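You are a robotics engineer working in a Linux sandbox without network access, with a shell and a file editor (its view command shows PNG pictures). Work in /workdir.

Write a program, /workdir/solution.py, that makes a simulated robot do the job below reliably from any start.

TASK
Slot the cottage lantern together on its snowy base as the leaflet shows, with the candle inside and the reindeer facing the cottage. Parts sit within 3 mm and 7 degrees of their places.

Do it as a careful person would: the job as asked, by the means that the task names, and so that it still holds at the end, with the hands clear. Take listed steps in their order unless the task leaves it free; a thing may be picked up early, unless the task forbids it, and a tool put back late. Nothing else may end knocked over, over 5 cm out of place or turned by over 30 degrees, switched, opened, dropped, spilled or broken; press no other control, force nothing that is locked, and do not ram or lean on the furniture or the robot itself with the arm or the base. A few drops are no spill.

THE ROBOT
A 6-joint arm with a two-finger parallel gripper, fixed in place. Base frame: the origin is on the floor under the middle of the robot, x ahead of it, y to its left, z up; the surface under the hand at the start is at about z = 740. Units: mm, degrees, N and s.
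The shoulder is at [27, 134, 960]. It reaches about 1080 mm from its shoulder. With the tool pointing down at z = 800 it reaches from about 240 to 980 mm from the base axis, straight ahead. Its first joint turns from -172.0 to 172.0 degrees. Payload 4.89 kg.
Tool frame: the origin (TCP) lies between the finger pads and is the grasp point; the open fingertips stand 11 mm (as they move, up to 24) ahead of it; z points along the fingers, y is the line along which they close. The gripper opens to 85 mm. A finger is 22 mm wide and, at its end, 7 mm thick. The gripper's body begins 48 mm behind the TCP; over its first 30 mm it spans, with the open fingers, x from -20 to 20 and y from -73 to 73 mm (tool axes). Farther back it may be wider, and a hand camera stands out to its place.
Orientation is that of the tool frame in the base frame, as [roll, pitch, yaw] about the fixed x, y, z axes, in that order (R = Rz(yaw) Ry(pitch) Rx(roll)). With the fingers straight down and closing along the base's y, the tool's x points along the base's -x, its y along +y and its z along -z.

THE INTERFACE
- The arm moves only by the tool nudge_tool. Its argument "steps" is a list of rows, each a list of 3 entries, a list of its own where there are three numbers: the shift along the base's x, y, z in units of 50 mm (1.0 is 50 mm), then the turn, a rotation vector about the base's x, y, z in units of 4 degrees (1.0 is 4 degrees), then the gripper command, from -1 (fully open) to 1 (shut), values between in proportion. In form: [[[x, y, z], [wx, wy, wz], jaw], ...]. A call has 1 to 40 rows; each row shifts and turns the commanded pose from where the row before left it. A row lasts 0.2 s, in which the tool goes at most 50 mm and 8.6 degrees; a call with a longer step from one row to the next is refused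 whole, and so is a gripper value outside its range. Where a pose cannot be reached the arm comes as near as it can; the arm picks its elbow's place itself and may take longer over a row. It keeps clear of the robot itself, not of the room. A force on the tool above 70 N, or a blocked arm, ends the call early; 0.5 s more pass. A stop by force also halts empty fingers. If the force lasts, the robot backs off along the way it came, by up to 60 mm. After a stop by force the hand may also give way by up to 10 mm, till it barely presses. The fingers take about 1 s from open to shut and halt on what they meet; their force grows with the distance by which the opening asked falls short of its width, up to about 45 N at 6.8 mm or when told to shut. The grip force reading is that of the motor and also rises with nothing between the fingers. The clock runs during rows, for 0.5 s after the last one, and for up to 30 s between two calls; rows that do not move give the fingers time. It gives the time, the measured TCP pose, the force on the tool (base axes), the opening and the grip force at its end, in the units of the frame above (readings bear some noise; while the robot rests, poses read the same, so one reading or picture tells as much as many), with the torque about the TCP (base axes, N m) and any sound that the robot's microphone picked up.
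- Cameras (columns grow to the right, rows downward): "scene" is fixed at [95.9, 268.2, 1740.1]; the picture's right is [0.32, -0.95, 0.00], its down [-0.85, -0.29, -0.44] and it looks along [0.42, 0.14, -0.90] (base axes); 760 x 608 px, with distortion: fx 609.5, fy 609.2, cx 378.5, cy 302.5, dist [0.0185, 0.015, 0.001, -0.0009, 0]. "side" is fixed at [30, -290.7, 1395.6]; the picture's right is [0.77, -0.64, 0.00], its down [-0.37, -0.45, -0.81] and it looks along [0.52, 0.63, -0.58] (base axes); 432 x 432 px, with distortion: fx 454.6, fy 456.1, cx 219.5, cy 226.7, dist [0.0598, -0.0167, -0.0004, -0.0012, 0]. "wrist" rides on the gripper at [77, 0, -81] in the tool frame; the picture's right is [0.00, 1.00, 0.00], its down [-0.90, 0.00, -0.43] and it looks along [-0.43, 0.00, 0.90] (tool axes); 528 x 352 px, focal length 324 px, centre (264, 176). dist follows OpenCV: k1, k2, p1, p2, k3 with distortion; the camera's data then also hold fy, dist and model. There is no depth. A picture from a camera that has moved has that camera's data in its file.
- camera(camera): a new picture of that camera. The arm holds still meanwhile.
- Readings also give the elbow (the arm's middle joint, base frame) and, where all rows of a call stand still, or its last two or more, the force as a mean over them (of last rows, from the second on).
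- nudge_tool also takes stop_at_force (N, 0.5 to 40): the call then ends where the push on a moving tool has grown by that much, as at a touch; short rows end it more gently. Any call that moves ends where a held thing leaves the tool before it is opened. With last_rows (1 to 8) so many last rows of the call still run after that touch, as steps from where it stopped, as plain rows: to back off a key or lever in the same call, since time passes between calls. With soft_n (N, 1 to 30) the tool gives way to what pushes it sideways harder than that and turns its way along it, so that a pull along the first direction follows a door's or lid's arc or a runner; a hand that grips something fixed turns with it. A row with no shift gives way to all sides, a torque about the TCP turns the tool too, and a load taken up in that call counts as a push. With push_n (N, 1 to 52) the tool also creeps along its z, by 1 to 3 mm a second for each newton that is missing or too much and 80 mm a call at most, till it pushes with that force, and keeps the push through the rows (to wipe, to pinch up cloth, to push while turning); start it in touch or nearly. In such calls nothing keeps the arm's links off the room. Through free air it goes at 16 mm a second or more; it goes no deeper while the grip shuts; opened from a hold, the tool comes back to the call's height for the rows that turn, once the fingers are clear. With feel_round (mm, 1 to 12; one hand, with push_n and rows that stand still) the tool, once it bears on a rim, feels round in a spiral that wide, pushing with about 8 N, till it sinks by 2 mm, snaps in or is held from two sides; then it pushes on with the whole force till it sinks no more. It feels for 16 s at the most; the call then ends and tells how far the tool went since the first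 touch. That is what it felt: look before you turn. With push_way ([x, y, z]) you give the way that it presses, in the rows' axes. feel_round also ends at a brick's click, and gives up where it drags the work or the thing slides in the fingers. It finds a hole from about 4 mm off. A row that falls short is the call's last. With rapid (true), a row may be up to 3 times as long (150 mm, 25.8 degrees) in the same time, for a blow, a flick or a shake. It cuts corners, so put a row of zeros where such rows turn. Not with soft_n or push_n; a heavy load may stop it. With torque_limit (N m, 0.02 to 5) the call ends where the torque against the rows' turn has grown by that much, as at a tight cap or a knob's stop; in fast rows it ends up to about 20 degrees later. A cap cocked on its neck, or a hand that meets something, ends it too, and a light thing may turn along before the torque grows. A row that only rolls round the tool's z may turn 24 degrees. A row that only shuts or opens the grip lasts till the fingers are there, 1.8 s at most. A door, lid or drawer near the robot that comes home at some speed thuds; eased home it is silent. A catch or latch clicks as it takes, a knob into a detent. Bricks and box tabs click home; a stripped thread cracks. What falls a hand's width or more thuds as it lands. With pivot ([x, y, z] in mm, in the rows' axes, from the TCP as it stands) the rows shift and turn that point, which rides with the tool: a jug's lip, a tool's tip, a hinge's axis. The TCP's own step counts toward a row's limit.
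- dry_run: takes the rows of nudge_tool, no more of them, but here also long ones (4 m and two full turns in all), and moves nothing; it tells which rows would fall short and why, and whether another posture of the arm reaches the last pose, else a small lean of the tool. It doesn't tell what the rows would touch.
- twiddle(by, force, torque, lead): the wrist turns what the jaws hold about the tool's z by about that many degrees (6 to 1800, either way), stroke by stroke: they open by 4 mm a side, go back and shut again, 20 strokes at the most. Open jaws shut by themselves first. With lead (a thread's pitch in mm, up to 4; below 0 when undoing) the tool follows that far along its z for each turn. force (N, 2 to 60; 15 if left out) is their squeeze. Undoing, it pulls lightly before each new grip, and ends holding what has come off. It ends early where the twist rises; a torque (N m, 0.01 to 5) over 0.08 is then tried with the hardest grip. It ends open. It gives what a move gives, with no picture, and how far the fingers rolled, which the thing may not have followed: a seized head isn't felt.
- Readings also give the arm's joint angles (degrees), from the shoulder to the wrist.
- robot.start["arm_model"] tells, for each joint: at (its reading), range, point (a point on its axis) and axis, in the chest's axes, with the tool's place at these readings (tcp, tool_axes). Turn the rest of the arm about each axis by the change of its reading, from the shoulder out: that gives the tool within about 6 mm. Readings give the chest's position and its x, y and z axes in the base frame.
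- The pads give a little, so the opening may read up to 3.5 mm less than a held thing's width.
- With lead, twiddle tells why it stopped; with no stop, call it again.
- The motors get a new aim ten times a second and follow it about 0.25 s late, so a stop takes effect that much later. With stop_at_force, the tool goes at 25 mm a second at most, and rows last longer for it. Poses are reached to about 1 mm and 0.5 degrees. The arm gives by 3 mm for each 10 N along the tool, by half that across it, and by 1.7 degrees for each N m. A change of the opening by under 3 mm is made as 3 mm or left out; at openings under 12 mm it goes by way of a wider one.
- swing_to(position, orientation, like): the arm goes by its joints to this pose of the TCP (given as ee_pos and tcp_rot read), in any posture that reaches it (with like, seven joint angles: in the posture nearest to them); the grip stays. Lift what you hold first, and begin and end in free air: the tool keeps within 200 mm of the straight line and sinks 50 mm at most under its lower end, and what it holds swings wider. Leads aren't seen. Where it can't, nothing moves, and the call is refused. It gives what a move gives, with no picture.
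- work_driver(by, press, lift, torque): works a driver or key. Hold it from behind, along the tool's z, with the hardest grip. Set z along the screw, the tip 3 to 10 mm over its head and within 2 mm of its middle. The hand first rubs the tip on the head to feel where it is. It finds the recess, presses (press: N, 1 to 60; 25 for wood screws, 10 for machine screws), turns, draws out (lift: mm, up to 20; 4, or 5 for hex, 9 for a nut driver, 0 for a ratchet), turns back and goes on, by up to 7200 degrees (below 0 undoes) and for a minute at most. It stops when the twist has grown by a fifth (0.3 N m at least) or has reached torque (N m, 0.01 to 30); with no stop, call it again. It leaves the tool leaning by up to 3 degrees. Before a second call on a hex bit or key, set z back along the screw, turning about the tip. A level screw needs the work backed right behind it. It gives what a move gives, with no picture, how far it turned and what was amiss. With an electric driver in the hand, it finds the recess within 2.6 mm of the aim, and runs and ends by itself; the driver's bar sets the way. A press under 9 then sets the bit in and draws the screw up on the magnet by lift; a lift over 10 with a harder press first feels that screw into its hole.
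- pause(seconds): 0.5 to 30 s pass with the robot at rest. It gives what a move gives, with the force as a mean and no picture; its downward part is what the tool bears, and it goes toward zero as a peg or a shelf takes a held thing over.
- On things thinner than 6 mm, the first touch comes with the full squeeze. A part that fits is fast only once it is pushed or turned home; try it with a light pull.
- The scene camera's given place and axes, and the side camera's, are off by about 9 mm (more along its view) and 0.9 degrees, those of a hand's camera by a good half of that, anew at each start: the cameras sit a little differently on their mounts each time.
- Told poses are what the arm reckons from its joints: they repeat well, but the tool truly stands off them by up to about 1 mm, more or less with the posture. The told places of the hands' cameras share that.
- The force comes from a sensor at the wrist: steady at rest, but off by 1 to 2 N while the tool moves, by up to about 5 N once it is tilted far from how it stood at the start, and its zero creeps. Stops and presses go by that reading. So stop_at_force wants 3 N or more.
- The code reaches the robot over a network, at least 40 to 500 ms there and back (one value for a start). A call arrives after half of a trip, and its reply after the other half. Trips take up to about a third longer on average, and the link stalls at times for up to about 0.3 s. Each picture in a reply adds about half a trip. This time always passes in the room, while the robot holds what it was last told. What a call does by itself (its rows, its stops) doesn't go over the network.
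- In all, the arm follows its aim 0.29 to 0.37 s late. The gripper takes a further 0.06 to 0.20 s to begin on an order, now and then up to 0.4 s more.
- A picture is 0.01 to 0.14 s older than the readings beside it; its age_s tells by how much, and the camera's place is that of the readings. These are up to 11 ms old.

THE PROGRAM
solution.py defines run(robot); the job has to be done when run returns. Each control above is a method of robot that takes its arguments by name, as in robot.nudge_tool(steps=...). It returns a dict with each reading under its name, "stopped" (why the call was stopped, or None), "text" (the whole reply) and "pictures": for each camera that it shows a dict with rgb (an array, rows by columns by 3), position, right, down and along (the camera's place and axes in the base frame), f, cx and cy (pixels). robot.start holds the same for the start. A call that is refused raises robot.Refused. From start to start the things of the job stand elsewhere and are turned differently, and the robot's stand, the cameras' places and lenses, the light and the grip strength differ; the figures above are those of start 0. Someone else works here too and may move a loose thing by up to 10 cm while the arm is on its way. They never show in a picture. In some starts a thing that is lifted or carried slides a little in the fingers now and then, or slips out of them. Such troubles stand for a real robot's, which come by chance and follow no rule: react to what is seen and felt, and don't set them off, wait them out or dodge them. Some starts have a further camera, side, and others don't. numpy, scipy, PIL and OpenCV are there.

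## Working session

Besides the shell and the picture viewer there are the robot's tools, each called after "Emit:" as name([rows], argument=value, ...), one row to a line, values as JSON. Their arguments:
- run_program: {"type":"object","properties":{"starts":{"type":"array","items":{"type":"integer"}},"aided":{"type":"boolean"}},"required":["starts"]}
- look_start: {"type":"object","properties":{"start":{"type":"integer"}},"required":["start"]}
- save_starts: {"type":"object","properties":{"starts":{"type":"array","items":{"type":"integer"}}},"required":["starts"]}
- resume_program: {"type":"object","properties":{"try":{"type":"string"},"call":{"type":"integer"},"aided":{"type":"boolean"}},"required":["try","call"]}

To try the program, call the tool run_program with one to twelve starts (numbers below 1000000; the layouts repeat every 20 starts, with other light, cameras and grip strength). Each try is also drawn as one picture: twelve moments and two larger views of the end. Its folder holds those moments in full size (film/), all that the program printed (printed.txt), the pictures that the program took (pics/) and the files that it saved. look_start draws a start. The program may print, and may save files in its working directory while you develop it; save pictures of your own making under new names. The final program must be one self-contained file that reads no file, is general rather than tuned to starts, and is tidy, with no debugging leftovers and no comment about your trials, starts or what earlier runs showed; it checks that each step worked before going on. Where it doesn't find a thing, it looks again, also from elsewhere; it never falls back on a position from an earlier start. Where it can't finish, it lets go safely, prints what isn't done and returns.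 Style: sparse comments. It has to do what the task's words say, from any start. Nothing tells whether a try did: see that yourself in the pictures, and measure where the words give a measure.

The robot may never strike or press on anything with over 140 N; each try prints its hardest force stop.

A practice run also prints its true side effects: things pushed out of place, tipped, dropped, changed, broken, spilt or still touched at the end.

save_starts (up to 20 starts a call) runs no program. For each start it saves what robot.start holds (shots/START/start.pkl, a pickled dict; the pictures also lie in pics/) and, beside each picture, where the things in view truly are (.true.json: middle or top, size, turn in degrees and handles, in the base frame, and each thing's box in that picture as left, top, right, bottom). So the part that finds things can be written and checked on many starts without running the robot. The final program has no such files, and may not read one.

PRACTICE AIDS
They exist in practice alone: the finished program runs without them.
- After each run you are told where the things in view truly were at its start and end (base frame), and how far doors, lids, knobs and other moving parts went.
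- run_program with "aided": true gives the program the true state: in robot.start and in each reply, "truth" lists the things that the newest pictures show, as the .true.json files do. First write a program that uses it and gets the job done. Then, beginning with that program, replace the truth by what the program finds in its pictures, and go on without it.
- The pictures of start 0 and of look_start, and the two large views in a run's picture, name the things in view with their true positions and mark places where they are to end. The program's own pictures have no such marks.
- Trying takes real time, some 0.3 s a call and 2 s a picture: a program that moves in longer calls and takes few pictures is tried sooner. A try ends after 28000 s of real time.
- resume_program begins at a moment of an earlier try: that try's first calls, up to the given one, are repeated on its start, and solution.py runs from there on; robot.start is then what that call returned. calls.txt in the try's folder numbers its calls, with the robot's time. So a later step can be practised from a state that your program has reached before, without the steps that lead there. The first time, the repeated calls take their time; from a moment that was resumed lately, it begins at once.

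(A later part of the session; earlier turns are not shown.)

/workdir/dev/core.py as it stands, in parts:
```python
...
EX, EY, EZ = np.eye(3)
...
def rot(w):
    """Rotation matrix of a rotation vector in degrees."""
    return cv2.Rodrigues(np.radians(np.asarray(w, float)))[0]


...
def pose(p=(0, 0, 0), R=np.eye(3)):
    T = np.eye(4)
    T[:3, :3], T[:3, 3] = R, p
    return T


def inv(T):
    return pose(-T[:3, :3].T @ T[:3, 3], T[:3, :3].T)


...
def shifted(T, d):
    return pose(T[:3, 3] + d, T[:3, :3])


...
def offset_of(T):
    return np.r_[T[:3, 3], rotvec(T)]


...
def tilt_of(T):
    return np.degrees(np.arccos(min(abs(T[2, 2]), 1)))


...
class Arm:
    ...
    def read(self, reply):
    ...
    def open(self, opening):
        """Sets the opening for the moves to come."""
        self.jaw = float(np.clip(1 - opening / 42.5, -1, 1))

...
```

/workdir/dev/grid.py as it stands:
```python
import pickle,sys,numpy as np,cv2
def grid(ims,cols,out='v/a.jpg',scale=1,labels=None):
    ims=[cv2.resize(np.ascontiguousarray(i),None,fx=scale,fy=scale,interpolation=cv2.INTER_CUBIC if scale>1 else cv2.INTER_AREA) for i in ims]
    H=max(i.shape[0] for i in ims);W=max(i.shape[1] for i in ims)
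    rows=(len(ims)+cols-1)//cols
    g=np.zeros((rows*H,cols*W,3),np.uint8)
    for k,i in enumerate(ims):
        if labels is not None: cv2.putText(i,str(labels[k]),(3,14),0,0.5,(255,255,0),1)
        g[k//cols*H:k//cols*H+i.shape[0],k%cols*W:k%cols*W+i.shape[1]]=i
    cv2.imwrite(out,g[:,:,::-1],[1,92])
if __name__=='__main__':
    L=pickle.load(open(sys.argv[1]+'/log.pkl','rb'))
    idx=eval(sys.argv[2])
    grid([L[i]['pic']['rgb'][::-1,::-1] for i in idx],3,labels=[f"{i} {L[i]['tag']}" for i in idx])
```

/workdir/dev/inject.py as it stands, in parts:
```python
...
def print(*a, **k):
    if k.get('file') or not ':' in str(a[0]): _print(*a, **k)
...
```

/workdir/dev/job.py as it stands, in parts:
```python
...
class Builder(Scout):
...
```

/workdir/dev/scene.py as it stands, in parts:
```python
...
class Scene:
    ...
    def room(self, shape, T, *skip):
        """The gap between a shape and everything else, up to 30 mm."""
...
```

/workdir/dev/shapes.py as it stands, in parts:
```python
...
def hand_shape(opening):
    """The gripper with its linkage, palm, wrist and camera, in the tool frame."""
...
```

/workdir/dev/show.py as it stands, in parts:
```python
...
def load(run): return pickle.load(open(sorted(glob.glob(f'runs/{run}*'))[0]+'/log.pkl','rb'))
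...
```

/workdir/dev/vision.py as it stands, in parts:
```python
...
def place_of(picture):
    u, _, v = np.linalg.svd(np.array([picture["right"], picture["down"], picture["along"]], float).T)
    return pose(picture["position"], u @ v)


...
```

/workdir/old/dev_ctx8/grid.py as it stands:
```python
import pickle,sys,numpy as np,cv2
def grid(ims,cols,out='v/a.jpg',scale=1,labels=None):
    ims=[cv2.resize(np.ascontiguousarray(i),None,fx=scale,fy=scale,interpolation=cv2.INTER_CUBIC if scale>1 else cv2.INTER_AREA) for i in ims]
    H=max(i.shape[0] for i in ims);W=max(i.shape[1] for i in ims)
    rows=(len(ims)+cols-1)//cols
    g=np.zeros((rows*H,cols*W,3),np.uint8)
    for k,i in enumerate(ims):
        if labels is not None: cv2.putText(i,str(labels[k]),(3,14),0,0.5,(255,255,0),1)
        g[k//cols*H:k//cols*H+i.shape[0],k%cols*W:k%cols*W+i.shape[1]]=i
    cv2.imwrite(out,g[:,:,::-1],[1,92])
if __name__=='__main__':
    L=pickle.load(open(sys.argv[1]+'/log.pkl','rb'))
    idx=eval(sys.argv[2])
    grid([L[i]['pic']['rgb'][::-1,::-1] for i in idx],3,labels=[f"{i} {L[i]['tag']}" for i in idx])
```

```bash
cd /workdir; cat dev/env.py; cat > /tmp/sheet.py <<'E'
import sys,cv2,numpy as np
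run=sys.argv[1]; idx=sys.argv[2].split(',')
ims=[]
for i in idx:
    im=cv2.imread(f'/workdir/runs/{run}/pics/{int(i):03d}_wrist.png')[::-1,::-1].copy()
    im=(255*(im/255)**0.7).astype(np.uint8)
    cv2.putText(im,i,(5,20),0,0.7,(0,255,255),2); ims.append(im)
c=3
while len(ims)%c: ims.append(np.zeros_like(ims[0]))
cv2.imwrite('/workdir/v/a.jpg',np.vstack([np.hstack(ims[k:k+c]) for k in range(0,len(ims),c)]),[1,88])
E
python3 /tmp/sheet.py 031_start105 303,310,314,322,329,335,343,352,359,366,369,417
```

```text
import os,sys,glob,time,json
sys.path.insert(0,'/workdir/dev')
from grid import grid
for _f in ['core','shapes','vision','finding','parts','scene','job','dbg']:
    if os.path.exists(f'/workdir/dev/{_f}.py'): exec(compile(open(f'/workdir/dev/{_f}.py').read(),_f+'.py','exec'))
def draw(view,items,others=(),scale=2,crop=None,colors=None,gamma=0.7):
    im=cv2.resize((255*(view.rgb/255)**gamma).astype(np.uint8),None,fx=scale,fy=scale,interpolation=cv2.INTER_CUBIC); allp=[]
    for k,(sh,T) in enumerate(items):
        P,n=view.edges(sh,T,list(others)+[it for it in items if it[1] is not T])
        if not len(P): continue
        uv=view.project(apply(T,P)); q,ok=view.nearest_edge(uv,n,1.5); good=ok&(np.linalg.norm(q-uv,axis=1)<0.9); allp.append(uv)
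        for p,g in zip((uv+.5)*scale-.5,good): cv2.circle(im,(int(round(p[0])),int(round(p[1]))),1 if scale>2 else 0 if scale<2 else 1,(0,255,0) if g else (0,80,255),-1)
    if crop and allp:
        c=((np.vstack(allp).min(0)+np.vstack(allp).max(0))/2*scale).astype(int); w,h=crop
        x=int(np.clip(c[0]-w//2,0,im.shape[1]-w)); y=int(np.clip(c[1]-h//2,0,im.shape[0]-h)); im=im[y:y+h,x:x+w]
    return np.ascontiguousarray(im[::-1,::-1])
```

View /workdir/v/a.jpg

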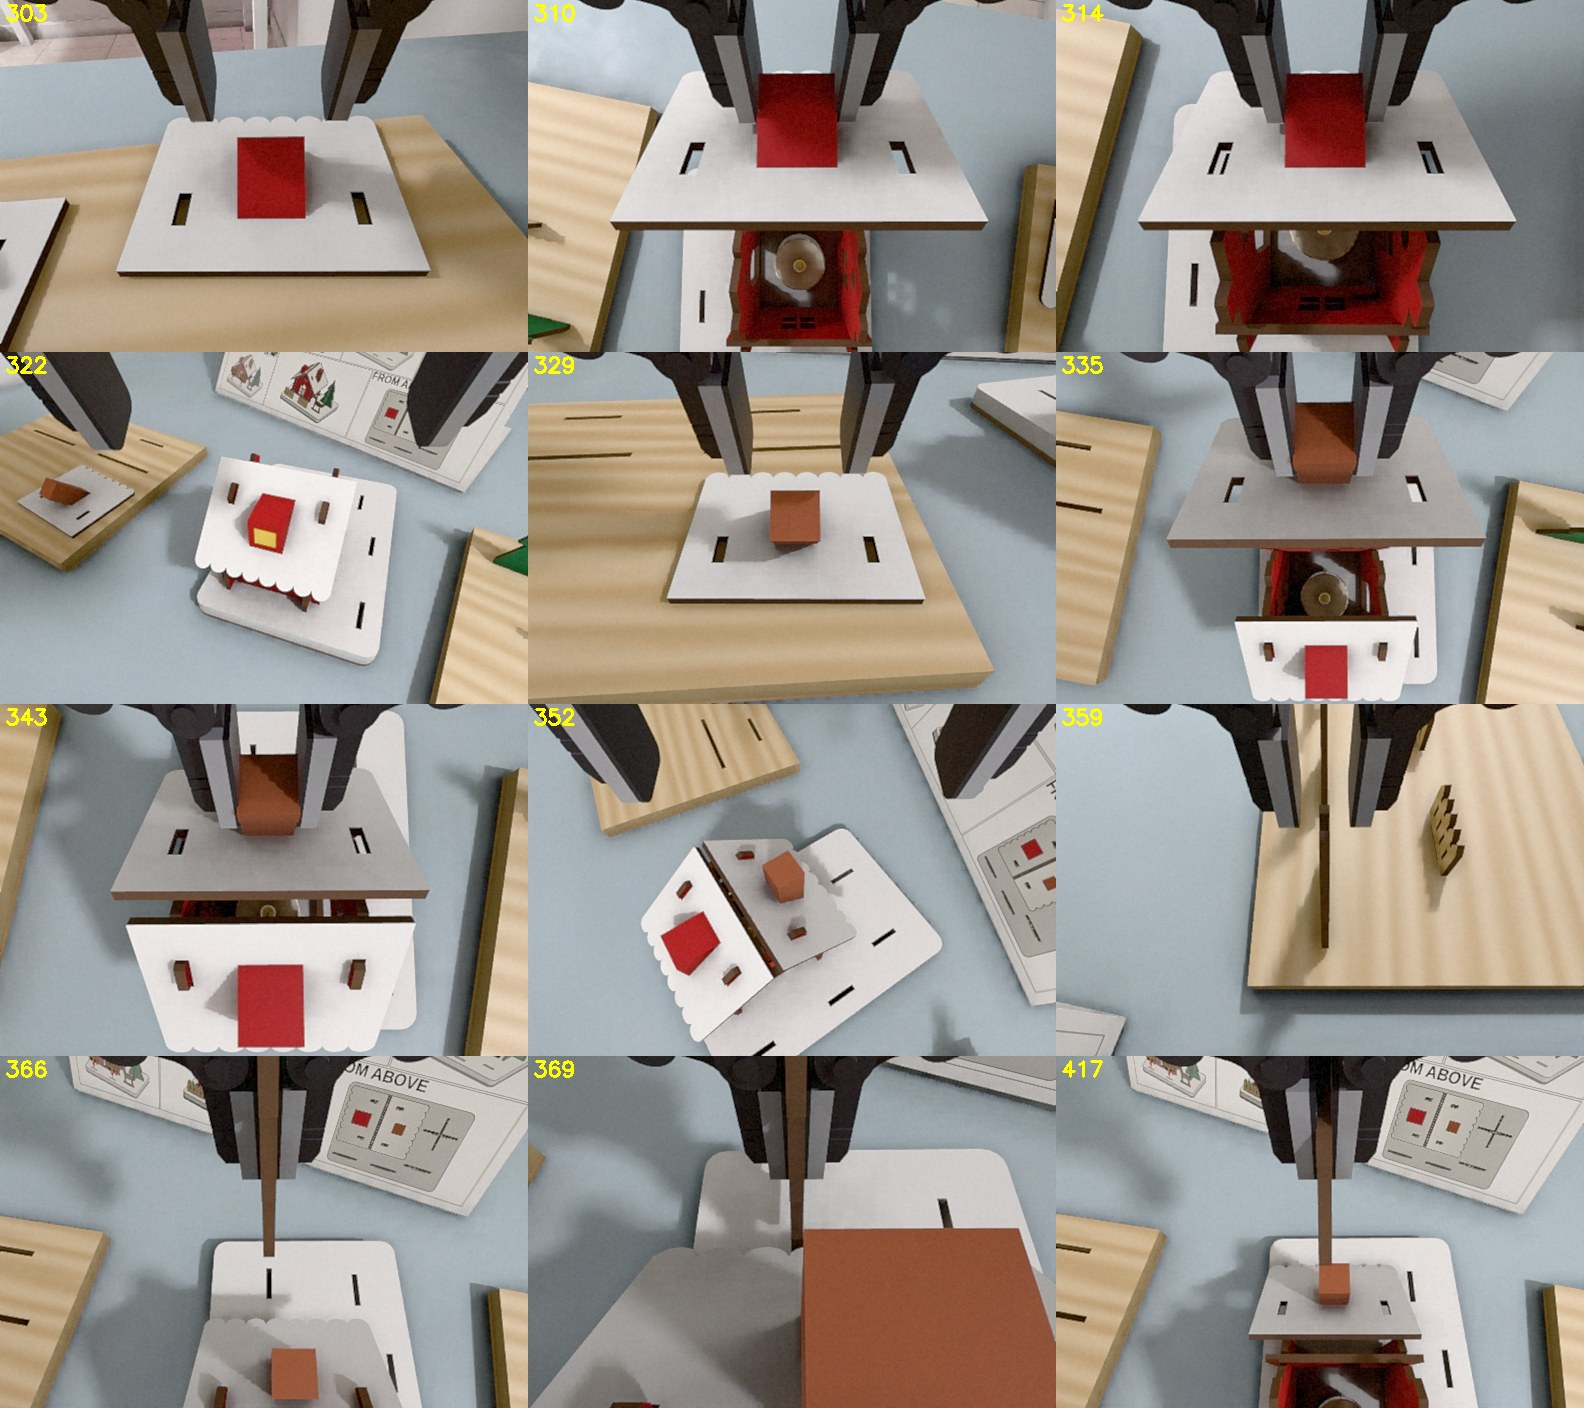

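```bash
cd /workdir; grep -n "def hand_shape" -B22 -A32 dev/shapes.py; grep -n "CHIMNEY_ROOF =" -B8 -A6 dev/shapes.py; cat runs/031_start105/pics/369_wrist.json; echo; cat runs/031_start105/pics/366_wrist.json; echo; awk '$1>=325 && $1<=400' runs/031_start105/calls.txt | tr '\n' ';'
```

```text
206-LEAFLET = Shape(Solid([box(0, 148.5, 420, 297)], -2, 0, pose(R=rot(EX * 63)), spacing=10, cell=2), plain=[STAND])
207-
208-
209-def board_shape(*slots):
210-    outline = divided(box(0, 0, 270, 220), 4)
211-    shape = Shape(Solid([outline] + [box(x, y, n, 4.6) for x, y, n in slots], -15, 0, spacing=5, cell=0.5))
212-    shape.slots = slots
213-    return shape
214-
215-
216-BOARD = board_shape()
217-WALL_BOARD = board_shape((65, 82, 41), (-65, 82, 41), (65, 30, 85), (-65, 30, 85))
218-GARDEN_BOARD = board_shape((-88, 70, 25), (0, 70, 57), (87.5, 70, 25), (-50, 0, 25), (50, 0, 25))
219-
220-
221-def linkage(opening):
222-    """The angle of the fingers' links, and how far their tips stand ahead of the TCP."""
223-    a = np.arccos((opening / 2 - 5.5) / 57.5) - np.arctan2(44, 37)
224-    return a, 37 * np.sin(a) + 44 * np.cos(a) - 33
225-
226-
227-@functools.lru_cache(None)
228:def hand_shape(opening):
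229-    """The gripper with its linkage, palm, wrist and camera, in the tool frame."""
230-    w, (a, tip) = opening / 2, linkage(opening)
231-    knee = np.array([30.6 + 31.7 * np.cos(a - 0.12), -83.6 + 31.7 * np.sin(a - 0.12)])
232-    pad = [(w, tip), (w + 7.5, tip), (w + 7.5, tip - 38), (w, tip - 38)]
233-    back = [(w + 7, tip - 1), (w + 11, tip - 1), (w + 14, tip - 8), (w + 17, tip - 40), (w + 33, tip - 48),
234-            knee + (7, 0), knee + (0, -10), (20, -85), (8, -78), (w + 2, tip - 46), (w + 7, tip - 38)]
235-    link = [(w + 2, tip - 41), (w + 13, tip - 39), (24, -72), (8, -80)]
236-    solids = []
237-    for side in (1, -1):
238-        frame = pose(R=np.array([EY * side, EZ, EX * side]).T)
239-        solids += [Solid([outline], -half, half, frame, 4, 0.5) for outline, half in ((pad, 11), (back, 12), (link, 19))]
240-    body = [Solid([arc(0, 0, r, 0, 345)], lo, hi, spacing=10, cell=2) for r, lo, hi in ((43, -150, -65), (55, -290, -150))]
241-    lens = Solid([[(30, -92), (62, -88), (101, -67), (113, -92), (75, -118), (30, -112)]], -26, 26, UPRIGHT, 6, 1)
242-    return Shape(*solids, plain=body + [lens])
180-TABBED_FIR = plate([mirrored(BOUGHS + [(7.6, 76), (3.8, 76), (2.3, 73.5), (2.3, 42)])], 24)
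181-POINTED_FIR = plate([mirrored([(2.3, 42), (2.3, 2.5), (3.8, 0)] + BOUGHS + [(0, 92)])])
182-REINDEER = plate([DEER, [(-10.4, 4.2), (12.7, 4.2), (11, 21), (-9.7, 21.2)]], 24)
183-FENCE = plate([[(-23.5, 0), (23.5, 0)] + PICKETS] + [box(x, 11.2, 3, 10) for x in (-15, -5, 5, 15)], 24)
184-
185-# Roofs: origin in the middle of the top face, x toward the scalloped eave.
186-SHEET = [[(-40, 48), (-40, -48)] + [p for y in range(-42, 43, 12) for p in arc(34, y, 6, -90, 60, 30)] + [(34, 48)],
187-         box(-16, 32, 15, 5), box(-16, -32, 15, 5)]
188:CHIMNEY_ROOF = Shape(Solid(SHEET, -4, 0), Solid([[(11, 0), (-15, 31), (-28.8, 19.4), (-12.5, 0)]], -9, 9, UPRIGHT))
189-DORMER_ROOF = Shape(Solid(SHEET, -4, 0), Solid([[(17, 0), (1, 19), (-21, 0)]], -12, 12, UPRIGHT))
190-
191-# The candle's origin is under its foot; those of the base and the boards are in the middle of their tops.
192-WAX = [(0, 0), (17, 0), (18, 1), (18, 33), (17, 34), (0, 34)]
193-FLAME = [(1.5, 34), (3.6, 38), (4.2, 41), (3.1, 46), (0.6, 52)]
194-CANDLE = Shape(Solid([arc(0, 0, 17.6, 0, 350, 10)], 0.4, 33.6),
{"position": [553.9, 322.0, 901.2], "right": [-0.2067, 0.9784, -0.0009], "down": [0.8856, 0.1875, 0.425], "along": [0.416, 0.0871, -0.9052], "f": 323.7, "cx": 264.0, "cy": 176.0, "age_s": 0.046}
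{"position": [553.5, 321.8, 1016.8], "right": [-0.207, 0.9784, -0.0008], "down": [0.8857, 0.1878, 0.4246], "along": [0.4156, 0.0872, -0.9054], "f": 323.7, "cx": 264.0, "cy": 176.0, "age_s": 0.026}
325 685.9 s nudge_tool;326 686.1 s camera;327 688.3 s nudge_tool;328 691.0 s nudge_tool;329 691.2 s camera;330 692.6 s nudge_tool;331 693.9 s nudge_tool;332 697.8 s nudge_tool;333 699.2 s nudge_tool;334 700.5 s nudge_tool;335 705.0 s nudge_tool;336 706.5 s nudge_tool;337 707.7 s nudge_tool;338 711.9 s nudge_tool;339 713.4 s nudge_tool;340 714.6 s nudge_tool;341 719.7 s nudge_tool;342 721.2 s nudge_tool;343 722.4 s nudge_tool;344 727.5 s nudge_tool;345 728.9 s nudge_tool;346 730.2 s nudge_tool;347 731.5 s nudge_tool;348 732.7 s nudge_tool;349 737.6 s nudge_tool;350 739.1 s nudge_tool;351 740.3 s nudge_tool;352 745.2 s nudge_tool;353 746.6 s nudge_tool;354 747.9 s nudge_tool;355 749.1 s nudge_tool;356 753.3 s nudge_tool;357 754.8 s nudge_tool;358 756.0 s nudge_tool;359 760.8 s nudge_tool;360 762.2 s nudge_tool;361 763.5 s nudge_tool;362 768.7 s nudge_tool;363 770.1 s nudge_tool;364 771.4 s nudge_tool;365 772.6 s nudge_tool;366 777.0 s nudge_tool;367 778.5 s nudge_tool;368 779.7 s nudge_tool;369 784.8 s nudge_tool;370 786.3 s nudge_tool;371 787.5 s nudge_tool;372 792.3 s nudge_tool;373 793.8 s nudge_tool;374 795.2 s nudge_tool;375 795.4 s camera;376 796.1 s dry_run;377 800.2 s nudge_tool;378 801.4 s nudge_tool;379 802.7 s nudge_tool;380 802.9 s camera;381 805.1 s nudge_tool;382 807.8 s nudge_tool;383 808.0 s camera;384 809.5 s nudge_tool;385 814.4 s nudge_tool;386 815.5 s nudge_tool;387 817.0 s nudge_tool;388 818.8 s nudge_tool;389 819.0 s dry_run;390 823.9 s nudge_tool;391 824.1 s camera;392 824.4 s dry_run;393 827.2 s nudge_tool;394 827.4 s camera;395 827.7 s dry_run;396 830.6 s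 nudge_tool;397 830.8 s camera;398 831.1 s dry_run;399 833.7 s nudge_tool;400 833.9 s camera;
```

```bash
cd /workdir; sed -n 120,224p dev/core.py; sed -n 1,75p dev/shapes.py
```

```text
            q[2] = max(q[2], 3.0)
        return None

    def reaches(self, goal):
        q = self.solve(goal)
        return q is not None and q[2] > 14

    def margin(self, q):
        """Degrees by which a posture stays inside the limits and off the singular ones."""
        return min((q - self.range[:, 0]).min() - 4, (self.range[:, 1] - q).min() - 4, q[2] - 18, q[4] - 25, 155 - q[4])


def spin_of(T):
    return yaw_of(rot(-swing_of(T[:3, 2])) @ T[:3, :3] @ DOWN)


class Trouble(Exception):
    """A step didn't work."""


def nearest_on(poses, T):
    """Where the aim rests after a stop: on its path, unless the hand is far from that."""
    between = [pose(a[:3, 3] + k * (b - a)[:3, 3], b[:3, :3]) for a, b in zip(poses, poses[1:]) for k in np.arange(0, 1.1, 0.1)]
    best = min(between, key=lambda S: np.linalg.norm((S - T)[:3, 3]))
    return best if np.abs(offset_of(inv(best) @ T)).max() < 1.5 else T.copy()


class Arm:
    """least: while something is held, the opening below which it is gone."""

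    def __init__(self, robot):
        self.robot = robot
        self.kin = Kinematics(robot.start)
        self.jaw, self.least = -1.0, None
        self.read(robot.start)
        self.aim = self.T.copy()

    def read(self, reply):
        self.reply = reply  #D
        R = Rotation.from_euler("xyz", reply["tcp_rot"], degrees=True).as_matrix()
        self.T = pose(reply["ee_pos"], R)
        self.q = np.array(reply["joint angles"], float)[self.kin.joints]
        self.force = np.array(reply["force"], float)  #D
        self.width = float(reply["width"])
        self.stopped = reply["stopped"]
        if self.least and (self.width < self.least or "left the tool" in (self.stopped or "")):
            self.least, self.aim = None, self.T.copy()
            raise Trouble("it slipped out of the fingers")

    def path(self, start, goals, step, turn):
        """Poses along straight legs; the hand spins the way that its last joint allows."""
        poses, q = [start], self.q
        for goal in goals:
            T = poses[-1]
            spin = wrap(spin_of(goal) - spin_of(T))
            end = self.kin.solve(goal) if abs(spin) > 3 else None
            if end is not None:
                needed = (end[0] - q[0]) - (end[5] - q[5])
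                spin += 360 * round((needed - spin) / 360)
                q = end
            s0, s1 = swing_of(T[:3, 2]), swing_of(goal[:3, 2])
            shift = goal[:3, 3] - T[:3, 3]
            n = int(np.ceil(max(1, np.linalg.norm(shift) / step, (abs(spin) + np.linalg.norm(s1 - s0)) / turn)))
            poses += [pose(T[:3, 3] + k * shift, rot(s0 + k * (s1 - s0)) @ rot(EZ * (spin_of(T) + k * spin)) @ DOWN)
                      for k in np.arange(1, n + 1) / n]
        return poses

    def rows(self, poses):
        return [[((b - a)[:3, 3] / 50).tolist(), (rotvec(b @ inv(a)) / 4).tolist(), self.jaw] for a, b in zip(poses, poses[1:])]

    def meets_itself(self, *goals):
        return "robot's body" in self.robot.dry_run(steps=self.rows(self.path(self.aim, goals, 100, 25))[:40])["text"]

    def move(self, *goals, step=40.0, turn=8.0, rest=0, **options):
        """Goes through the goals; False if something stopped the arm."""
        poses = self.path(self.aim, goals, step, turn) + [goals[-1]] * rest
        rows = self.rows(poses)
        for i in range(0, len(rows), 40):
            self.read(self.robot.nudge_tool(steps=rows[i:i + 40], **options))
            if self.stopped:
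                self.aim = nearest_on(poses[i:i + 41], self.T)
                return False
        self.aim = goals[-1].copy()
        return True

    def reach(self, *goals, **options):
        """A move in free air that also takes out the drift between the aim and the hand."""
        goal = goals[-1]
        for legs in (goals, [goal], [goal]):
            if not self.move(*legs, rest=1, **options):
                return False
            shift, turn = self.T[:3, 3] - goal[:3, 3], rotvec(self.T @ inv(goal))
            if np.abs(shift).max() < 0.8 and np.abs(turn).max() < 0.45:
                return True
            self.aim = self.T.copy()
        return np.abs(shift).max() < 2.5

    def open(self, opening):
        """Sets the opening for the moves to come."""
        self.jaw = float(np.clip(1 - opening / 42.5, -1, 1))

    def grip(self, opening):
        self.open(opening)
        self.read(self.robot.nudge_tool(steps=[[[0, 0, 0], [0, 0, 0], self.jaw]]))
        return self.width


# ---------------------------------------------------------------- shapes

def box(x, y, w, h):
    return [(x - w / 2, y - h / 2), (x + w / 2, y - h / 2), (x + w / 2, y + h / 2), (x - w / 2, y + h / 2)]


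def arc(x, y, r, a=0, b=345, step=15):
    return [tuple(np.array([x, y]) + r * heading(t)[:2]) for t in np.arange(a, b + 1, step)]


def divided(loop, n):
    loop = np.array(loop, float)
    return np.array([a + (b - a) * k / n for a, b in zip(loop, np.roll(loop, -1, 0)) for k in range(n)])


def mirrored(half):
    return half + [(-x, y) for x, y in half[::-1] if x != 0]


def panes(y, size):
    d = size / 2 + 1
    return [box(i * d, y + j * d, size, size) for i in (-1, 1) for j in (-1, 1)]


class Solid:
    """A prism: an outline and its holes in the frame's xy plane, drawn from z = lo to hi."""

    def __init__(self, loops, lo, hi, frame=np.eye(4), spacing=2.5, cell=0.25):
        self.lo, self.hi, self.frame, self.cell, self.spacing = lo, hi, frame, cell, spacing
        self.loops = [np.array(loop, float) for loop in loops]
        for i, loop in enumerate(self.loops):
            if (cv2.contourArea(loop.astype(np.float32), True) > 0) != (i == 0):
                self.loops[i] = loop[::-1]
        self.low, self.high = np.r_[self.loops[0].min(0), lo], np.r_[self.loops[0].max(0), hi]
        self.corner = self.low[:2] - 12
        mask = np.zeros(np.ceil((self.high[:2] + 12 - self.corner) / cell).astype(int)[::-1], np.uint8)
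        cv2.fillPoly(mask, [np.round((l - self.corner) / cell * 16).astype(np.int32) for l in self.loops], 1, shift=4)
        inside, outside = (cv2.distanceTransform(m, cv2.DIST_L2, 5) for m in (mask, 1 - mask))
        self.field = (outside - np.maximum(inside - 1, 0)) * cell

    def distance(self, Q):
        """Signed distance of points given in the solid's frame."""
        at = (Q[..., :2] - self.corner) / self.cell
        held = np.clip(at, 0, np.array(self.field.shape[::-1]) - 1)
        i = (held + 0.5).astype(int)
        flat = self.field[i[..., 1], i[..., 0]] + np.abs(at - held).max(-1) * self.cell
        return np.maximum(flat, np.maximum(self.lo - Q[..., 2], Q[..., 2] - self.hi))

    def hides(self, eye, Q):
        ray = Q - eye
        ray[np.abs(ray) < 1e-6] = 1e-6
        a, b = (self.low - eye) / ray, (self.high - eye) / ray
        t0, t1 = np.maximum(np.minimum(a, b).max(1), 0), np.minimum(np.maximum(a, b).min(1), 1)
        hit = t1 > t0
        if hit.any():
            t = t0[hit, None] + (t1 - t0)[hit, None] * np.linspace(0, 1, 40)
            hit[hit] = (self.distance(eye + t[..., None] * ray[hit, None]) < -0.3).any(1)
        return hit

    def corners(self):
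        return apply(self.frame, [(x, y, z) for x, y in self.loops[0] for z in (self.lo, self.hi)])

    def moved(self, T):
        solid = copy.copy(self)
        solid.frame = T @ self.frame
        return solid

    def edges(self):
        """Points on the edges, as rows: place, direction, both faces' normals, rounded or not."""
        out = []
        for loop in self.loops:
            loop = np.c_[loop, np.zeros(len(loop))]
            sides = np.roll(loop, -1, 0) - loop
```

```bash
cd /workdir; cat > /tmp/q1.py <<'E'
exec(open('/workdir/dev/env.py').read())
from PIL import Image
def pic(run,i):
    d=json.load(open(f'runs/{run}/pics/{i:03d}_wrist.json')); d['rgb']=np.array(Image.open(f'runs/{run}/pics/{i:03d}_wrist.png'))[...,:3]; return d
base=pose((569,296,756),rot(EZ*12))
class R: start=pickle.load(open('shots/5/start.pkl','rb'))
j=Builder(R); sc=j.scene; sc.base.T=base
P={p.name:p for p in sc.parts}
for p in sc.parts[:7]: p.T=base@p.place; p.placed=True
fir=P['tabbed fir half']
for i in (366,369,417,423,426):
    cam=place_of(pic('031_start105',i)); tool=cam@inv(CAM0)
    print(i,offset_of(inv(base)@tool)[:3],'tilt',round(tilt_of(tool),1), 'x',(inv(base)@tool)[:3,0], 'room',sc.room(hand_shape(4),tool,fir))
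cam=place_of(pic('031_start105',369)); tool=cam@inv(CAM0)
for dz in range(0,40,3):
    T=shifted(tool,-dz*EZ); print(dz,offset_of(inv(base)@T)[:3],round(sc.room(hand_shape(4),T,fir),1))
print('grips')
for g in fir.holds:
    for S in fir.turns:
        T=base@fir.place@S@g.G
        print(offset_of(inv(base)@T)[:3],round(tilt_of(T)),(inv(base)@T)[:3,0].round(2),round(sc.room(hand_shape(4),T,fir),1),round(sc.room(hand_shape(16),T,fir),1),g.cost)
E
python3 /tmp/q1.py
```

```text
366 [ 66.6  28.3 178.9] tilt 0.0 x [-1.  0.  0.] room 30.0
369 [67.1 28.4 63.4] tilt 0.0 x [-1.  0.  0.] room 16.31241921544313
417 [ 62.8  27.4 178.9] tilt 0.0 x [-1.  0.  0.] room 30.0
423 [ 95.  240.7 179.3] tilt 0.2 x [0.2 1.  0. ] room 30.0
426 [ 95.8 241.1  62.4] tilt 0.3 x [0.2 1.  0. ] room 30.0
0 [67.1 28.4 63.4] 16.3
3 [67.1 28.4 60.4] 16.2
6 [67.1 28.4 57.4] 16.3
9 [67.1 28.4 54.4] 16.1
12 [67.1 28.4 51.4] 14.0
15 [67.1 28.4 48.4] 14.0
18 [67.1 28.4 45.4] 12.4
21 [67.1 28.4 42.4] 10.5
24 [67.1 28.4 39.4] 8.5
27 [67.1 28.4 36.4] 6.5
30 [67.1 28.4 33.4] 4.8
33 [67.1 28.4 30.4] 2.8
36 [67.1 28.4 27.4] 0.8
39 [67.1 28.4 24.4] -1.0
grips
[67.  28.  42.4] 0 [-1.  0.  0.] 9.5 9.5 0.0
[67.  28.  42.4] 0 [ 1. -0.  0.] 13.6 13.6 0.0
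[67.  28.  42.4] 0 [1. 0. 0.] 13.6 13.6 0.0
[67.  28.  42.4] 0 [-1.  0.  0.] 9.5 9.5 0.0
[70.2 28.  42. ] 15 [-1.   0.   0.3] 14.0 15.2 0.0
[63.8 28.  42. ] 15 [ 1.  -0.   0.3] -7.2 -7.2 0.0
[70.2 28.  42. ] 15 [ 1.   0.  -0.3] 14.0 15.2 0.0
[63.8 28.  42. ] 15 [-1.  -0.  -0.3] -6.8 -6.8 0.0
[63.8 28.  42. ] 15 [-1.   0.  -0.3] -6.8 -6.8 0.0
[70.2 28.  42. ] 15 [ 1.  -0.  -0.3] 14.0 15.2 0.0
[63.8 28.  42. ] 15 [1.  0.  0.3] -7.2 -7.2 0.0
[70.2 28.  42. ] 15 [-1.  -0.   0.3] 14.0 15.2 0.0
[73.2 28.  40.7] 30 [-0.9  0.   0.5] 10.7 11.3 0.0
[60.8 28.  40.7] 30 [ 0.9 -0.   0.5] -19.2 -19.2 0.0
[73.2 28.  40.7] 30 [ 0.9  0.  -0.5] 10.7 11.3 0.0
[60.8 28.  40.7] 30 [-0.9  0.  -0.5] -19.2 -19.2 0.0
[60.8 28.  40.7] 30 [-0.9  0.  -0.5] -19.2 -19.2 0.0
[73.2 28.  40.7] 30 [ 0.9 -0.  -0.5] 10.7 11.3 0.0
[60.8 28.  40.7] 30 [0.9 0.  0.5] -19.2 -19.2 0.0
[73.2 28.  40.7] 30 [-0.9  0.   0.5] 10.7 11.3 0.0
[75.8 28.  38.8] 45 [-0.7  0.   0.7] 10.5 11.3 0.0
[58.2 28.  38.8] 45 [ 0.7 -0.   0.7] -27.5 -27.5 0.0
[75.8 28.  38.8] 45 [ 0.7  0.  -0.7] 10.5 11.3 0.0
[58.2 28.  38.8] 45 [-0.7 -0.  -0.7] -27.5 -27.5 0.0
[58.2 28.  38.8] 45 [-0.7  0.  -0.7] -27.5 -27.5 0.0
[75.8 28.  38.8] 45 [ 0.7 -0.  -0.7] 10.5 11.3 0.0
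[58.2 28.  38.8] 45 [0.7 0.  0.7] -27.5 -27.5 0.0
[75.8 28.  38.8] 45 [-0.7 -0.   0.7] 10.5 11.3 0.0
[67.  28.  58.4] 0 [-1.  0.  0.] 16.9 16.9 0.5
[67.  28.  58.4] 0 [ 1. -0.  0.] 16.9 16.9 0.5
[67.  28.  58.4] 0 [1. 0. 0.] 16.9 16.9 0.5
[67.  28.  58.4] 0 [-1.  0.  0.] 16.9 16.9 0.5
[70.2 28.  58. ] 15 [-1.   0.   0.3] 16.3 16.2 0.5
[63.8 28.  58. ] 15 [ 1.  -0.   0.3] 5.3 5.3 0.5
[70.2 28.  58. ] 15 [ 1.   0.  -0.3] 16.3 16.2 0.5
[63.8 28.  58. ] 15 [-1.  -0.  -0.3] 5.3 5.3 0.5
[63.8 28.  58. ] 15 [-1.   0.  -0.3] 5.3 5.3 0.5
[70.2 28.  58. ] 15 [ 1.  -0.  -0.3] 16.3 16.2 0.5
[63.8 28.  58. ] 15 [1.  0.  0.3] 5.3 5.3 0.5
[70.2 28.  58. ] 15 [-1.  -0.   0.3] 16.3 16.2 0.5
[73.2 28.  56.7] 30 [-0.9  0.   0.5] 15.3 15.2 0.5
[60.8 28.  56.7] 30 [ 0.9 -0.   0.5] -8.0 -8.0 0.5
[73.2 28.  56.7] 30 [ 0.9  0.  -0.5] 15.3 15.2 0.5
[60.8 28.  56.7] 30 [-0.9  0.  -0.5] -12.8 -12.8 0.5
[60.8 28.  56.7] 30 [-0.9  0.  -0.5] -12.8 -12.8 0.5
[73.2 28.  56.7] 30 [ 0.9 -0.  -0.5] 15.3 15.2 0.5
[60.8 28.  56.7] 30 [0.9 0.  0.5] -8.0 -8.0 0.5
[73.2 28.  56.7] 30 [-0.9  0.   0.5] 15.3 15.2 0.5
[75.8 28.  54.8] 45 [-0.7  0.   0.7] 13.3 13.2 0.5
[58.2 28.  54.8] 45 [ 0.7 -0.   0.7] -16.2 -16.2 0.5
[75.8 28.  54.8] 45 [ 0.7  0.  -0.7] 13.3 13.2 0.5
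[58.2 28.  54.8] 45 [-0.7 -0.  -0.7] -16.2 -16.2 0.5
[58.2 28.  54.8] 45 [-0.7  0.  -0.7] -16.2 -16.2 0.5
[75.8 28.  54.8] 45 [ 0.7 -0.  -0.7] 13.3 13.2 0.5
[58.2 28.  54.8] 45 [0.7 0.  0.7] -16.2 -16.2 0.5
[75.8 28.  54.8] 45 [-0.7 -0.   0.7] 13.3 13.2 0.5
```

```bash
cd /workdir; cp solution.py old/solution_final1.py; cat > solution.py <<'E'
import numpy as np
def run(robot):
    r=robot.start; print({k:r[k] for k in ('ee_pos','tcp_rot','force','width') if k in r})
    def show(r): print(np.round(r['ee_pos'],1), r['tcp_rot'], r['force'], r.get('ft_torque'), r['width'], r['stopped'])
    robot.camera(camera='side'); robot.camera(camera='scene')
    for i in range(12):
        r=robot.nudge_tool(steps=[[[0,0,-0.02],[0,0,0],1]]*2+[[[0,0,0],[0,0,0],1]]*2); show(r)
        if i%3==2 or r['force'][2]>6: robot.camera(camera='wrist')
        if abs(r['force'][2])>12: break
    robot.camera(camera='side'); robot.camera(camera='scene')
E
```

```text
(no output)
```

Emit:
resume_program(try="031_start105", call=329, aided=true)

```text
start 105: the program ran to its end; ended at 713 s after 20 calls; force stops 0; side effects: cottage tree low is still touched; picture: runs/032_start105/film.png
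truly, at the start (base frame, mm): snowy base middle [569.0, 296.0, 748.0], turned 12.0 degrees; battery candle middle [559.0, -89.0, 781.0], turned -153.0 degrees; door gable middle [613.0, 552.0, 796.0], turned -88.0 degrees; window gable middle [609.0, 682.0, 796.0], turned -88.0 degrees; side wall middle [557.0, 680.0, 772.0], turned -88.0 degrees; side wall middle [561.0, 550.0, 772.0], turned -88.0 degrees; dormer roof middle [451.0, 665.0, 766.0], turned -7.0 degrees; chimney roof middle [490.0, 538.0, 772.0], turned -2.0 degrees; tabbed fir half middle [620.0, 118.0, 787.0], turned -90.0 degrees; pointed fir half middle [620.0, 30.0, 789.0], turned -90.0 degrees; reindeer middle [620.0, -55.0, 783.0], turned -90.0 degrees; picket fence middle [550.0, 80.0, 764.0], turned -90.0 degrees; picket fence middle [550.0, -20.0, 764.0], turned -90.0 degrees; garden board middle [550.0, 30.0, 747.0], turned -90.0 degrees
truly, at the end (base frame, mm): snowy base middle [568.0, 296.0, 748.0], turned 12.0 degrees; door gable middle [540.0, 276.0, 797.0], turned 12.0 degrees; window gable middle [527.0, 339.0, 797.0], turned 12.0 degrees; side wall middle [570.0, 315.0, 785.0], turned 102.0 degrees; side wall middle [496.0, 299.0, 785.0], turned 102.0 degrees; dormer roof middle [495.0, 299.0, 832.0], turned 12.0 degrees; chimney roof middle [575.0, 316.0, 837.0], turned 12.0 degrees; tabbed fir half middle [628.0, 337.0, 788.0], turned 12.0 degrees; pointed fir half middle [620.0, 30.0, 789.0], turned -90.0 degrees; reindeer middle [620.0, -55.0, 783.0], turned -90.0 degrees; picket fence middle [550.0, 80.0, 764.0], turned -90.0 degrees; picket fence middle [550.0, -20.0, 764.0], turned -90.0 degrees; cottage lantern leaflet middle [859.0, 368.0, 873.0], turned -101.0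 degrees; wall board middle [529.0, 614.0, 747.0], turned -88.0 degrees; garden board middle [550.0, 30.0, 747.0], turned -90.0 degrees
{'ee_pos': [629.0, 337.9, 819.0], 'tcp_rot': [-180.0, -0.4, -168.1], 'force': [-0.2, 0.3, 1.3], 'width': 3.9}
[629.  337.8 817. ] [-180.0, -0.4, -168.1] [-0.5, 0.2, 1.7] [-0.03, -0.11, -0.01] 3.9 None
[629.  337.7 815. ] [-180.0, -0.4, -168.1] [-0.7, 0.8, 1.5] [-0.12, -0.11, -0.02] 3.9 None
[629.  338.  813.1] [-180.0, -0.4, -168.1] [-0.4, 0.7, 1.4] [-0.12, -0.1, -0.02] 3.9 None
[629.1 338.  810.8] [-180.0, -0.4, -168.1] [-0.3, 0.9, 1.5] [-0.15, -0.07, -0.04] 3.9 None
[628.9 337.9 808.7] [-180.0, -0.4, -168.1] [-0.6, 0.7, 1.7] [-0.12, -0.14, -0.02] 3.9 None
[629.2 338.  806.9] [-180.0, -0.3, -168.1] [-0.1, 0.7, 1.8] [-0.07, -0.11, -0.02] 3.9 None
[629.2 338.  804.8] [-180.0, -0.4, -168.1] [-0.4, 1.0, 1.4] [-0.15, -0.09, -0.02] 3.9 None
[629.2 337.8 802.6] [-180.0, -0.4, -168.1] [-0.2, 1.0, 1.2] [-0.14, -0.06, -0.02] 3.9 None
[629.2 338.  800.6] [-180.0, -0.4, -168.1] [-0.5, 0.5, 1.2] [-0.05, -0.09, -0.02] 3.9 None
[629.  337.9 799. ] [179.9, -0.1, -168.1] [2.4, 1.5, 1.9] [-0.07, -0.16, -0.02] 3.9 None
[629.  338.  798.6] [180.0, -0.2, -168.1] [-0.8, 1.1, 5.2] [-0.16, -0.19, -0.02] 3.9 None
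[629.  338.  798.5] [180.0, -0.2, -168.1] [-2.0, 0.4, 10.5] [-0.16, -0.05, -0.02] 3.9 None
```

```bash
cd /workdir; cat > solution.py <<'E'
import numpy as np
def run(robot):
    r=robot.start; print({k:r[k] for k in ('ee_pos','tcp_rot','force','ft_torque','width','stopped') if k in r})
    robot.camera(camera='side'); robot.camera(camera='scene'); robot.camera(camera='wrist')
E
```

```text
(no output)
```

Emit:
resume_program(try="031_start105", call=332, aided=true)

```text
start 105: the program ran to its end; ended at 699 s after 3 calls; force stops 0; side effects: cottage tree low is still touched; picture: runs/033_start105/film.png
truly, at the start (base frame, mm): snowy base middle [569.0, 296.0, 748.0], turned 12.0 degrees; battery candle middle [559.0, -89.0, 781.0], turned -153.0 degrees; door gable middle [613.0, 552.0, 796.0], turned -88.0 degrees; window gable middle [609.0, 682.0, 796.0], turned -88.0 degrees; side wall middle [557.0, 680.0, 772.0], turned -88.0 degrees; side wall middle [561.0, 550.0, 772.0], turned -88.0 degrees; dormer roof middle [451.0, 665.0, 766.0], turned -7.0 degrees; chimney roof middle [490.0, 538.0, 772.0], turned -2.0 degrees; tabbed fir half middle [620.0, 118.0, 787.0], turned -90.0 degrees; pointed fir half middle [620.0, 30.0, 789.0], turned -90.0 degrees; reindeer middle [620.0, -55.0, 783.0], turned -90.0 degrees; picket fence middle [550.0, 80.0, 764.0], turned -90.0 degrees; picket fence middle [550.0, -20.0, 764.0], turned -90.0 degrees; garden board middle [550.0, 30.0, 747.0], turned -90.0 degrees
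truly, at the end (base frame, mm): snowy base middle [568.0, 296.0, 748.0], turned 12.0 degrees; door gable middle [540.0, 276.0, 797.0], turned 12.0 degrees; window gable middle [527.0, 339.0, 797.0], turned 12.0 degrees; side wall middle [570.0, 315.0, 785.0], turned 102.0 degrees; side wall middle [496.0, 299.0, 785.0], turned 102.0 degrees; dormer roof middle [495.0, 299.0, 832.0], turned 12.0 degrees; chimney roof middle [575.0, 316.0, 837.0], turned 12.0 degrees; tabbed fir half middle [629.0, 337.0, 798.0], turned 12.0 degrees; pointed fir half middle [620.0, 30.0, 789.0], turned -90.0 degrees; reindeer middle [620.0, -55.0, 783.0], turned -90.0 degrees; picket fence middle [550.0, 80.0, 764.0], turned -90.0 degrees; picket fence middle [550.0, -20.0, 764.0], turned -90.0 degrees; cottage lantern leaflet middle [859.0, 368.0, 873.0], turned -101.0 degrees; wall board middle [529.0, 614.0, 747.0], turned -88.0 degrees; garden board middle [550.0, 30.0, 747.0], turned -90.0 degrees
{'ee_pos': [628.8, 338.0, 808.0], 'tcp_rot': [-180.0, 0.1, -168.1], 'force': [-0.3, 0.9, 1.1], 'ft_torque': [-0.13, -0.1, -0.03], 'width': 3.9, 'stopped': "stopped in row 16: the force on the tool changed by as much as was asked; the commanded pose now lies on the row's line, as far along as the tool got"}
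```

Emit:
resume_program(try="031_start105", call=338, aided=true)

```text
start 105: the program ran to its end; ended at 714 s after 3 calls; force stops 0; side effects: cottage tree low is still touched; picture: runs/034_start105/film.png
truly, at the start (base frame, mm): snowy base middle [569.0, 296.0, 748.0], turned 12.0 degrees; battery candle middle [559.0, -89.0, 781.0], turned -153.0 degrees; door gable middle [613.0, 552.0, 796.0], turned -88.0 degrees; window gable middle [609.0, 682.0, 796.0], turned -88.0 degrees; side wall middle [557.0, 680.0, 772.0], turned -88.0 degrees; side wall middle [561.0, 550.0, 772.0], turned -88.0 degrees; dormer roof middle [451.0, 665.0, 766.0], turned -7.0 degrees; chimney roof middle [490.0, 538.0, 772.0], turned -2.0 degrees; tabbed fir half middle [620.0, 118.0, 787.0], turned -90.0 degrees; pointed fir half middle [620.0, 30.0, 789.0], turned -90.0 degrees; reindeer middle [620.0, -55.0, 783.0], turned -90.0 degrees; picket fence middle [550.0, 80.0, 764.0], turned -90.0 degrees; picket fence middle [550.0, -20.0, 764.0], turned -90.0 degrees; garden board middle [550.0, 30.0, 747.0], turned -90.0 degrees
truly, at the end (base frame, mm): snowy base middle [568.0, 296.0, 748.0], turned 12.0 degrees; door gable middle [540.0, 276.0, 797.0], turned 12.0 degrees; window gable middle [527.0, 339.0, 797.0], turned 12.0 degrees; side wall middle [570.0, 315.0, 785.0], turned 102.0 degrees; side wall middle [496.0, 300.0, 785.0], turned 102.0 degrees; dormer roof middle [495.0, 299.0, 832.0], turned 12.0 degrees; chimney roof middle [575.0, 316.0, 837.0], turned 12.0 degrees; tabbed fir half middle [630.0, 338.0, 798.0], turned 12.0 degrees; pointed fir half middle [620.0, 30.0, 789.0], turned -90.0 degrees; reindeer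 middle [620.0, -55.0, 783.0], turned -90.0 degrees; picket fence middle [550.0, 80.0, 764.0], turned -90.0 degrees; picket fence middle [550.0, -20.0, 764.0], turned -90.0 degrees; cottage lantern leaflet middle [859.0, 368.0, 873.0], turned -101.0 degrees; wall board middle [529.0, 614.0, 747.0], turned -88.0 degrees; garden board middle [550.0, 30.0, 747.0], turned -90.0 degrees
{'ee_pos': [628.7, 338.2, 807.0], 'tcp_rot': [-180.0, 0.1, -168.1], 'force': [0.3, 0.1, 2.3], 'ft_torque': [-0.01, -0.07, -0.01], 'width': 3.9, 'stopped': "stopped in row 22: the force on the tool changed by as much as was asked; the commanded pose now lies on the row's line, as far along as the tool got"}
```

Emit:
resume_program(try="031_start105", call=352, aided=true)

```text
start 105: the program ran to its end; ended at 747 s after 3 calls; force stops 0; side effects: cottage tree low is still touched; picture: runs/035_start105/film.png
truly, at the start (base frame, mm): snowy base middle [569.0, 296.0, 748.0], turned 12.0 degrees; battery candle middle [559.0, -89.0, 781.0], turned -153.0 degrees; door gable middle [613.0, 552.0, 796.0], turned -88.0 degrees; window gable middle [609.0, 682.0, 796.0], turned -88.0 degrees; side wall middle [557.0, 680.0, 772.0], turned -88.0 degrees; side wall middle [561.0, 550.0, 772.0], turned -88.0 degrees; dormer roof middle [451.0, 665.0, 766.0], turned -7.0 degrees; chimney roof middle [490.0, 538.0, 772.0], turned -2.0 degrees; tabbed fir half middle [620.0, 118.0, 787.0], turned -90.0 degrees; pointed fir half middle [620.0, 30.0, 789.0], turned -90.0 degrees; reindeer middle [620.0, -55.0, 783.0], turned -90.0 degrees; picket fence middle [550.0, 80.0, 764.0], turned -90.0 degrees; picket fence middle [550.0, -20.0, 764.0], turned -90.0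 degrees; garden board middle [550.0, 30.0, 747.0], turned -90.0 degrees
truly, at the end (base frame, mm): snowy base middle [568.0, 296.0, 748.0], turned 12.0 degrees; door gable middle [540.0, 276.0, 797.0], turned 12.0 degrees; window gable middle [527.0, 339.0, 797.0], turned 12.0 degrees; side wall middle [570.0, 315.0, 785.0], turned 102.0 degrees; side wall middle [496.0, 299.0, 785.0], turned 102.0 degrees; dormer roof middle [495.0, 299.0, 832.0], turned 12.0 degrees; chimney roof middle [575.0, 316.0, 837.0], turned 12.0 degrees; tabbed fir half middle [631.0, 338.0, 797.0], turned 12.0 degrees; pointed fir half middle [620.0, 30.0, 789.0], turned -90.0 degrees; reindeer middle [620.0, -55.0, 783.0], turned -90.0 degrees; picket fence middle [550.0, 80.0, 764.0], turned -90.0 degrees; picket fence middle [550.0, -20.0, 764.0], turned -90.0 degrees; cottage lantern leaflet middle [859.0, 368.0, 873.0], turned -101.0 degrees; wall board middle [529.0, 614.0, 747.0], turned -88.0 degrees; garden board middle [550.0, 30.0, 747.0], turned -90.0 degrees
{'ee_pos': [628.0, 337.9, 805.1], 'tcp_rot': [-179.9, 0.1, -168.1], 'force': [1.7, 1.3, 2.8], 'ft_torque': [-0.08, -0.11, -0.03], 'width': 3.9, 'stopped': "stopped in row 20: the force on the tool changed by as much as was asked; the commanded pose now lies on the row's line, as far along as the tool got"}
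```

Emit:
resume_program(try="031_start105", call=366, aided=true)

```text
start 105: the program ran to its end; ended at 778 s after 3 calls; force stops 0; side effects: cottage tree low is still touched; picture: runs/036_start105/film.png
truly, at the start (base frame, mm): snowy base middle [569.0, 296.0, 748.0], turned 12.0 degrees; battery candle middle [559.0, -89.0, 781.0], turned -153.0 degrees; door gable middle [613.0, 552.0, 796.0], turned -88.0 degrees; window gable middle [609.0, 682.0, 796.0], turned -88.0 degrees; side wall middle [557.0, 680.0, 772.0], turned -88.0 degrees; side wall middle [561.0, 550.0, 772.0], turned -88.0 degrees; dormer roof middle [451.0, 665.0, 766.0], turned -7.0 degrees; chimney roof middle [490.0, 538.0, 772.0], turned -2.0 degrees; tabbed fir half middle [620.0, 118.0, 787.0], turned -90.0 degrees; pointed fir half middle [620.0, 30.0, 789.0], turned -90.0 degrees; reindeer middle [620.0, -55.0, 783.0], turned -90.0 degrees; picket fence middle [550.0, 80.0, 764.0], turned -90.0 degrees; picket fence middle [550.0, -20.0, 764.0], turned -90.0 degrees; garden board middle [550.0, 30.0, 747.0], turned -90.0 degrees
truly, at the end (base frame, mm): snowy base middle [568.0, 297.0, 748.0], turned 12.0 degrees; door gable middle [540.0, 276.0, 797.0], turned 12.0 degrees; window gable middle [527.0, 339.0, 797.0], turned 12.0 degrees; side wall middle [570.0, 316.0, 785.0], turned 102.0 degrees; side wall middle [496.0, 300.0, 785.0], turned 102.0 degrees; dormer roof middle [495.0, 299.0, 832.0], turned 12.0 degrees; chimney roof middle [575.0, 316.0, 837.0], turned 12.0 degrees; tabbed fir half middle [631.0, 337.0, 800.0], turned 12.0 degrees; pointed fir half middle [620.0, 30.0, 789.0], turned -90.0 degrees; reindeer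 middle [620.0, -55.0, 783.0], turned -90.0 degrees; picket fence middle [550.0, 80.0, 764.0], turned -90.0 degrees; picket fence middle [550.0, -20.0, 764.0], turned -90.0 degrees; cottage lantern leaflet middle [859.0, 368.0, 873.0], turned -101.0 degrees; wall board middle [529.0, 614.0, 747.0], turned -88.0 degrees; garden board middle [550.0, 30.0, 747.0], turned -90.0 degrees
{'ee_pos': [626.9, 336.6, 808.5], 'tcp_rot': [-179.9, 0.0, -168.1], 'force': [-0.6, 1.2, 1.8], 'ft_torque': [-0.18, -0.15, -0.01], 'width': 3.9, 'stopped': "stopped in row 17: the force on the tool changed by as much as was asked; the commanded pose now lies on the row's line, as far along as the tool got"}
```

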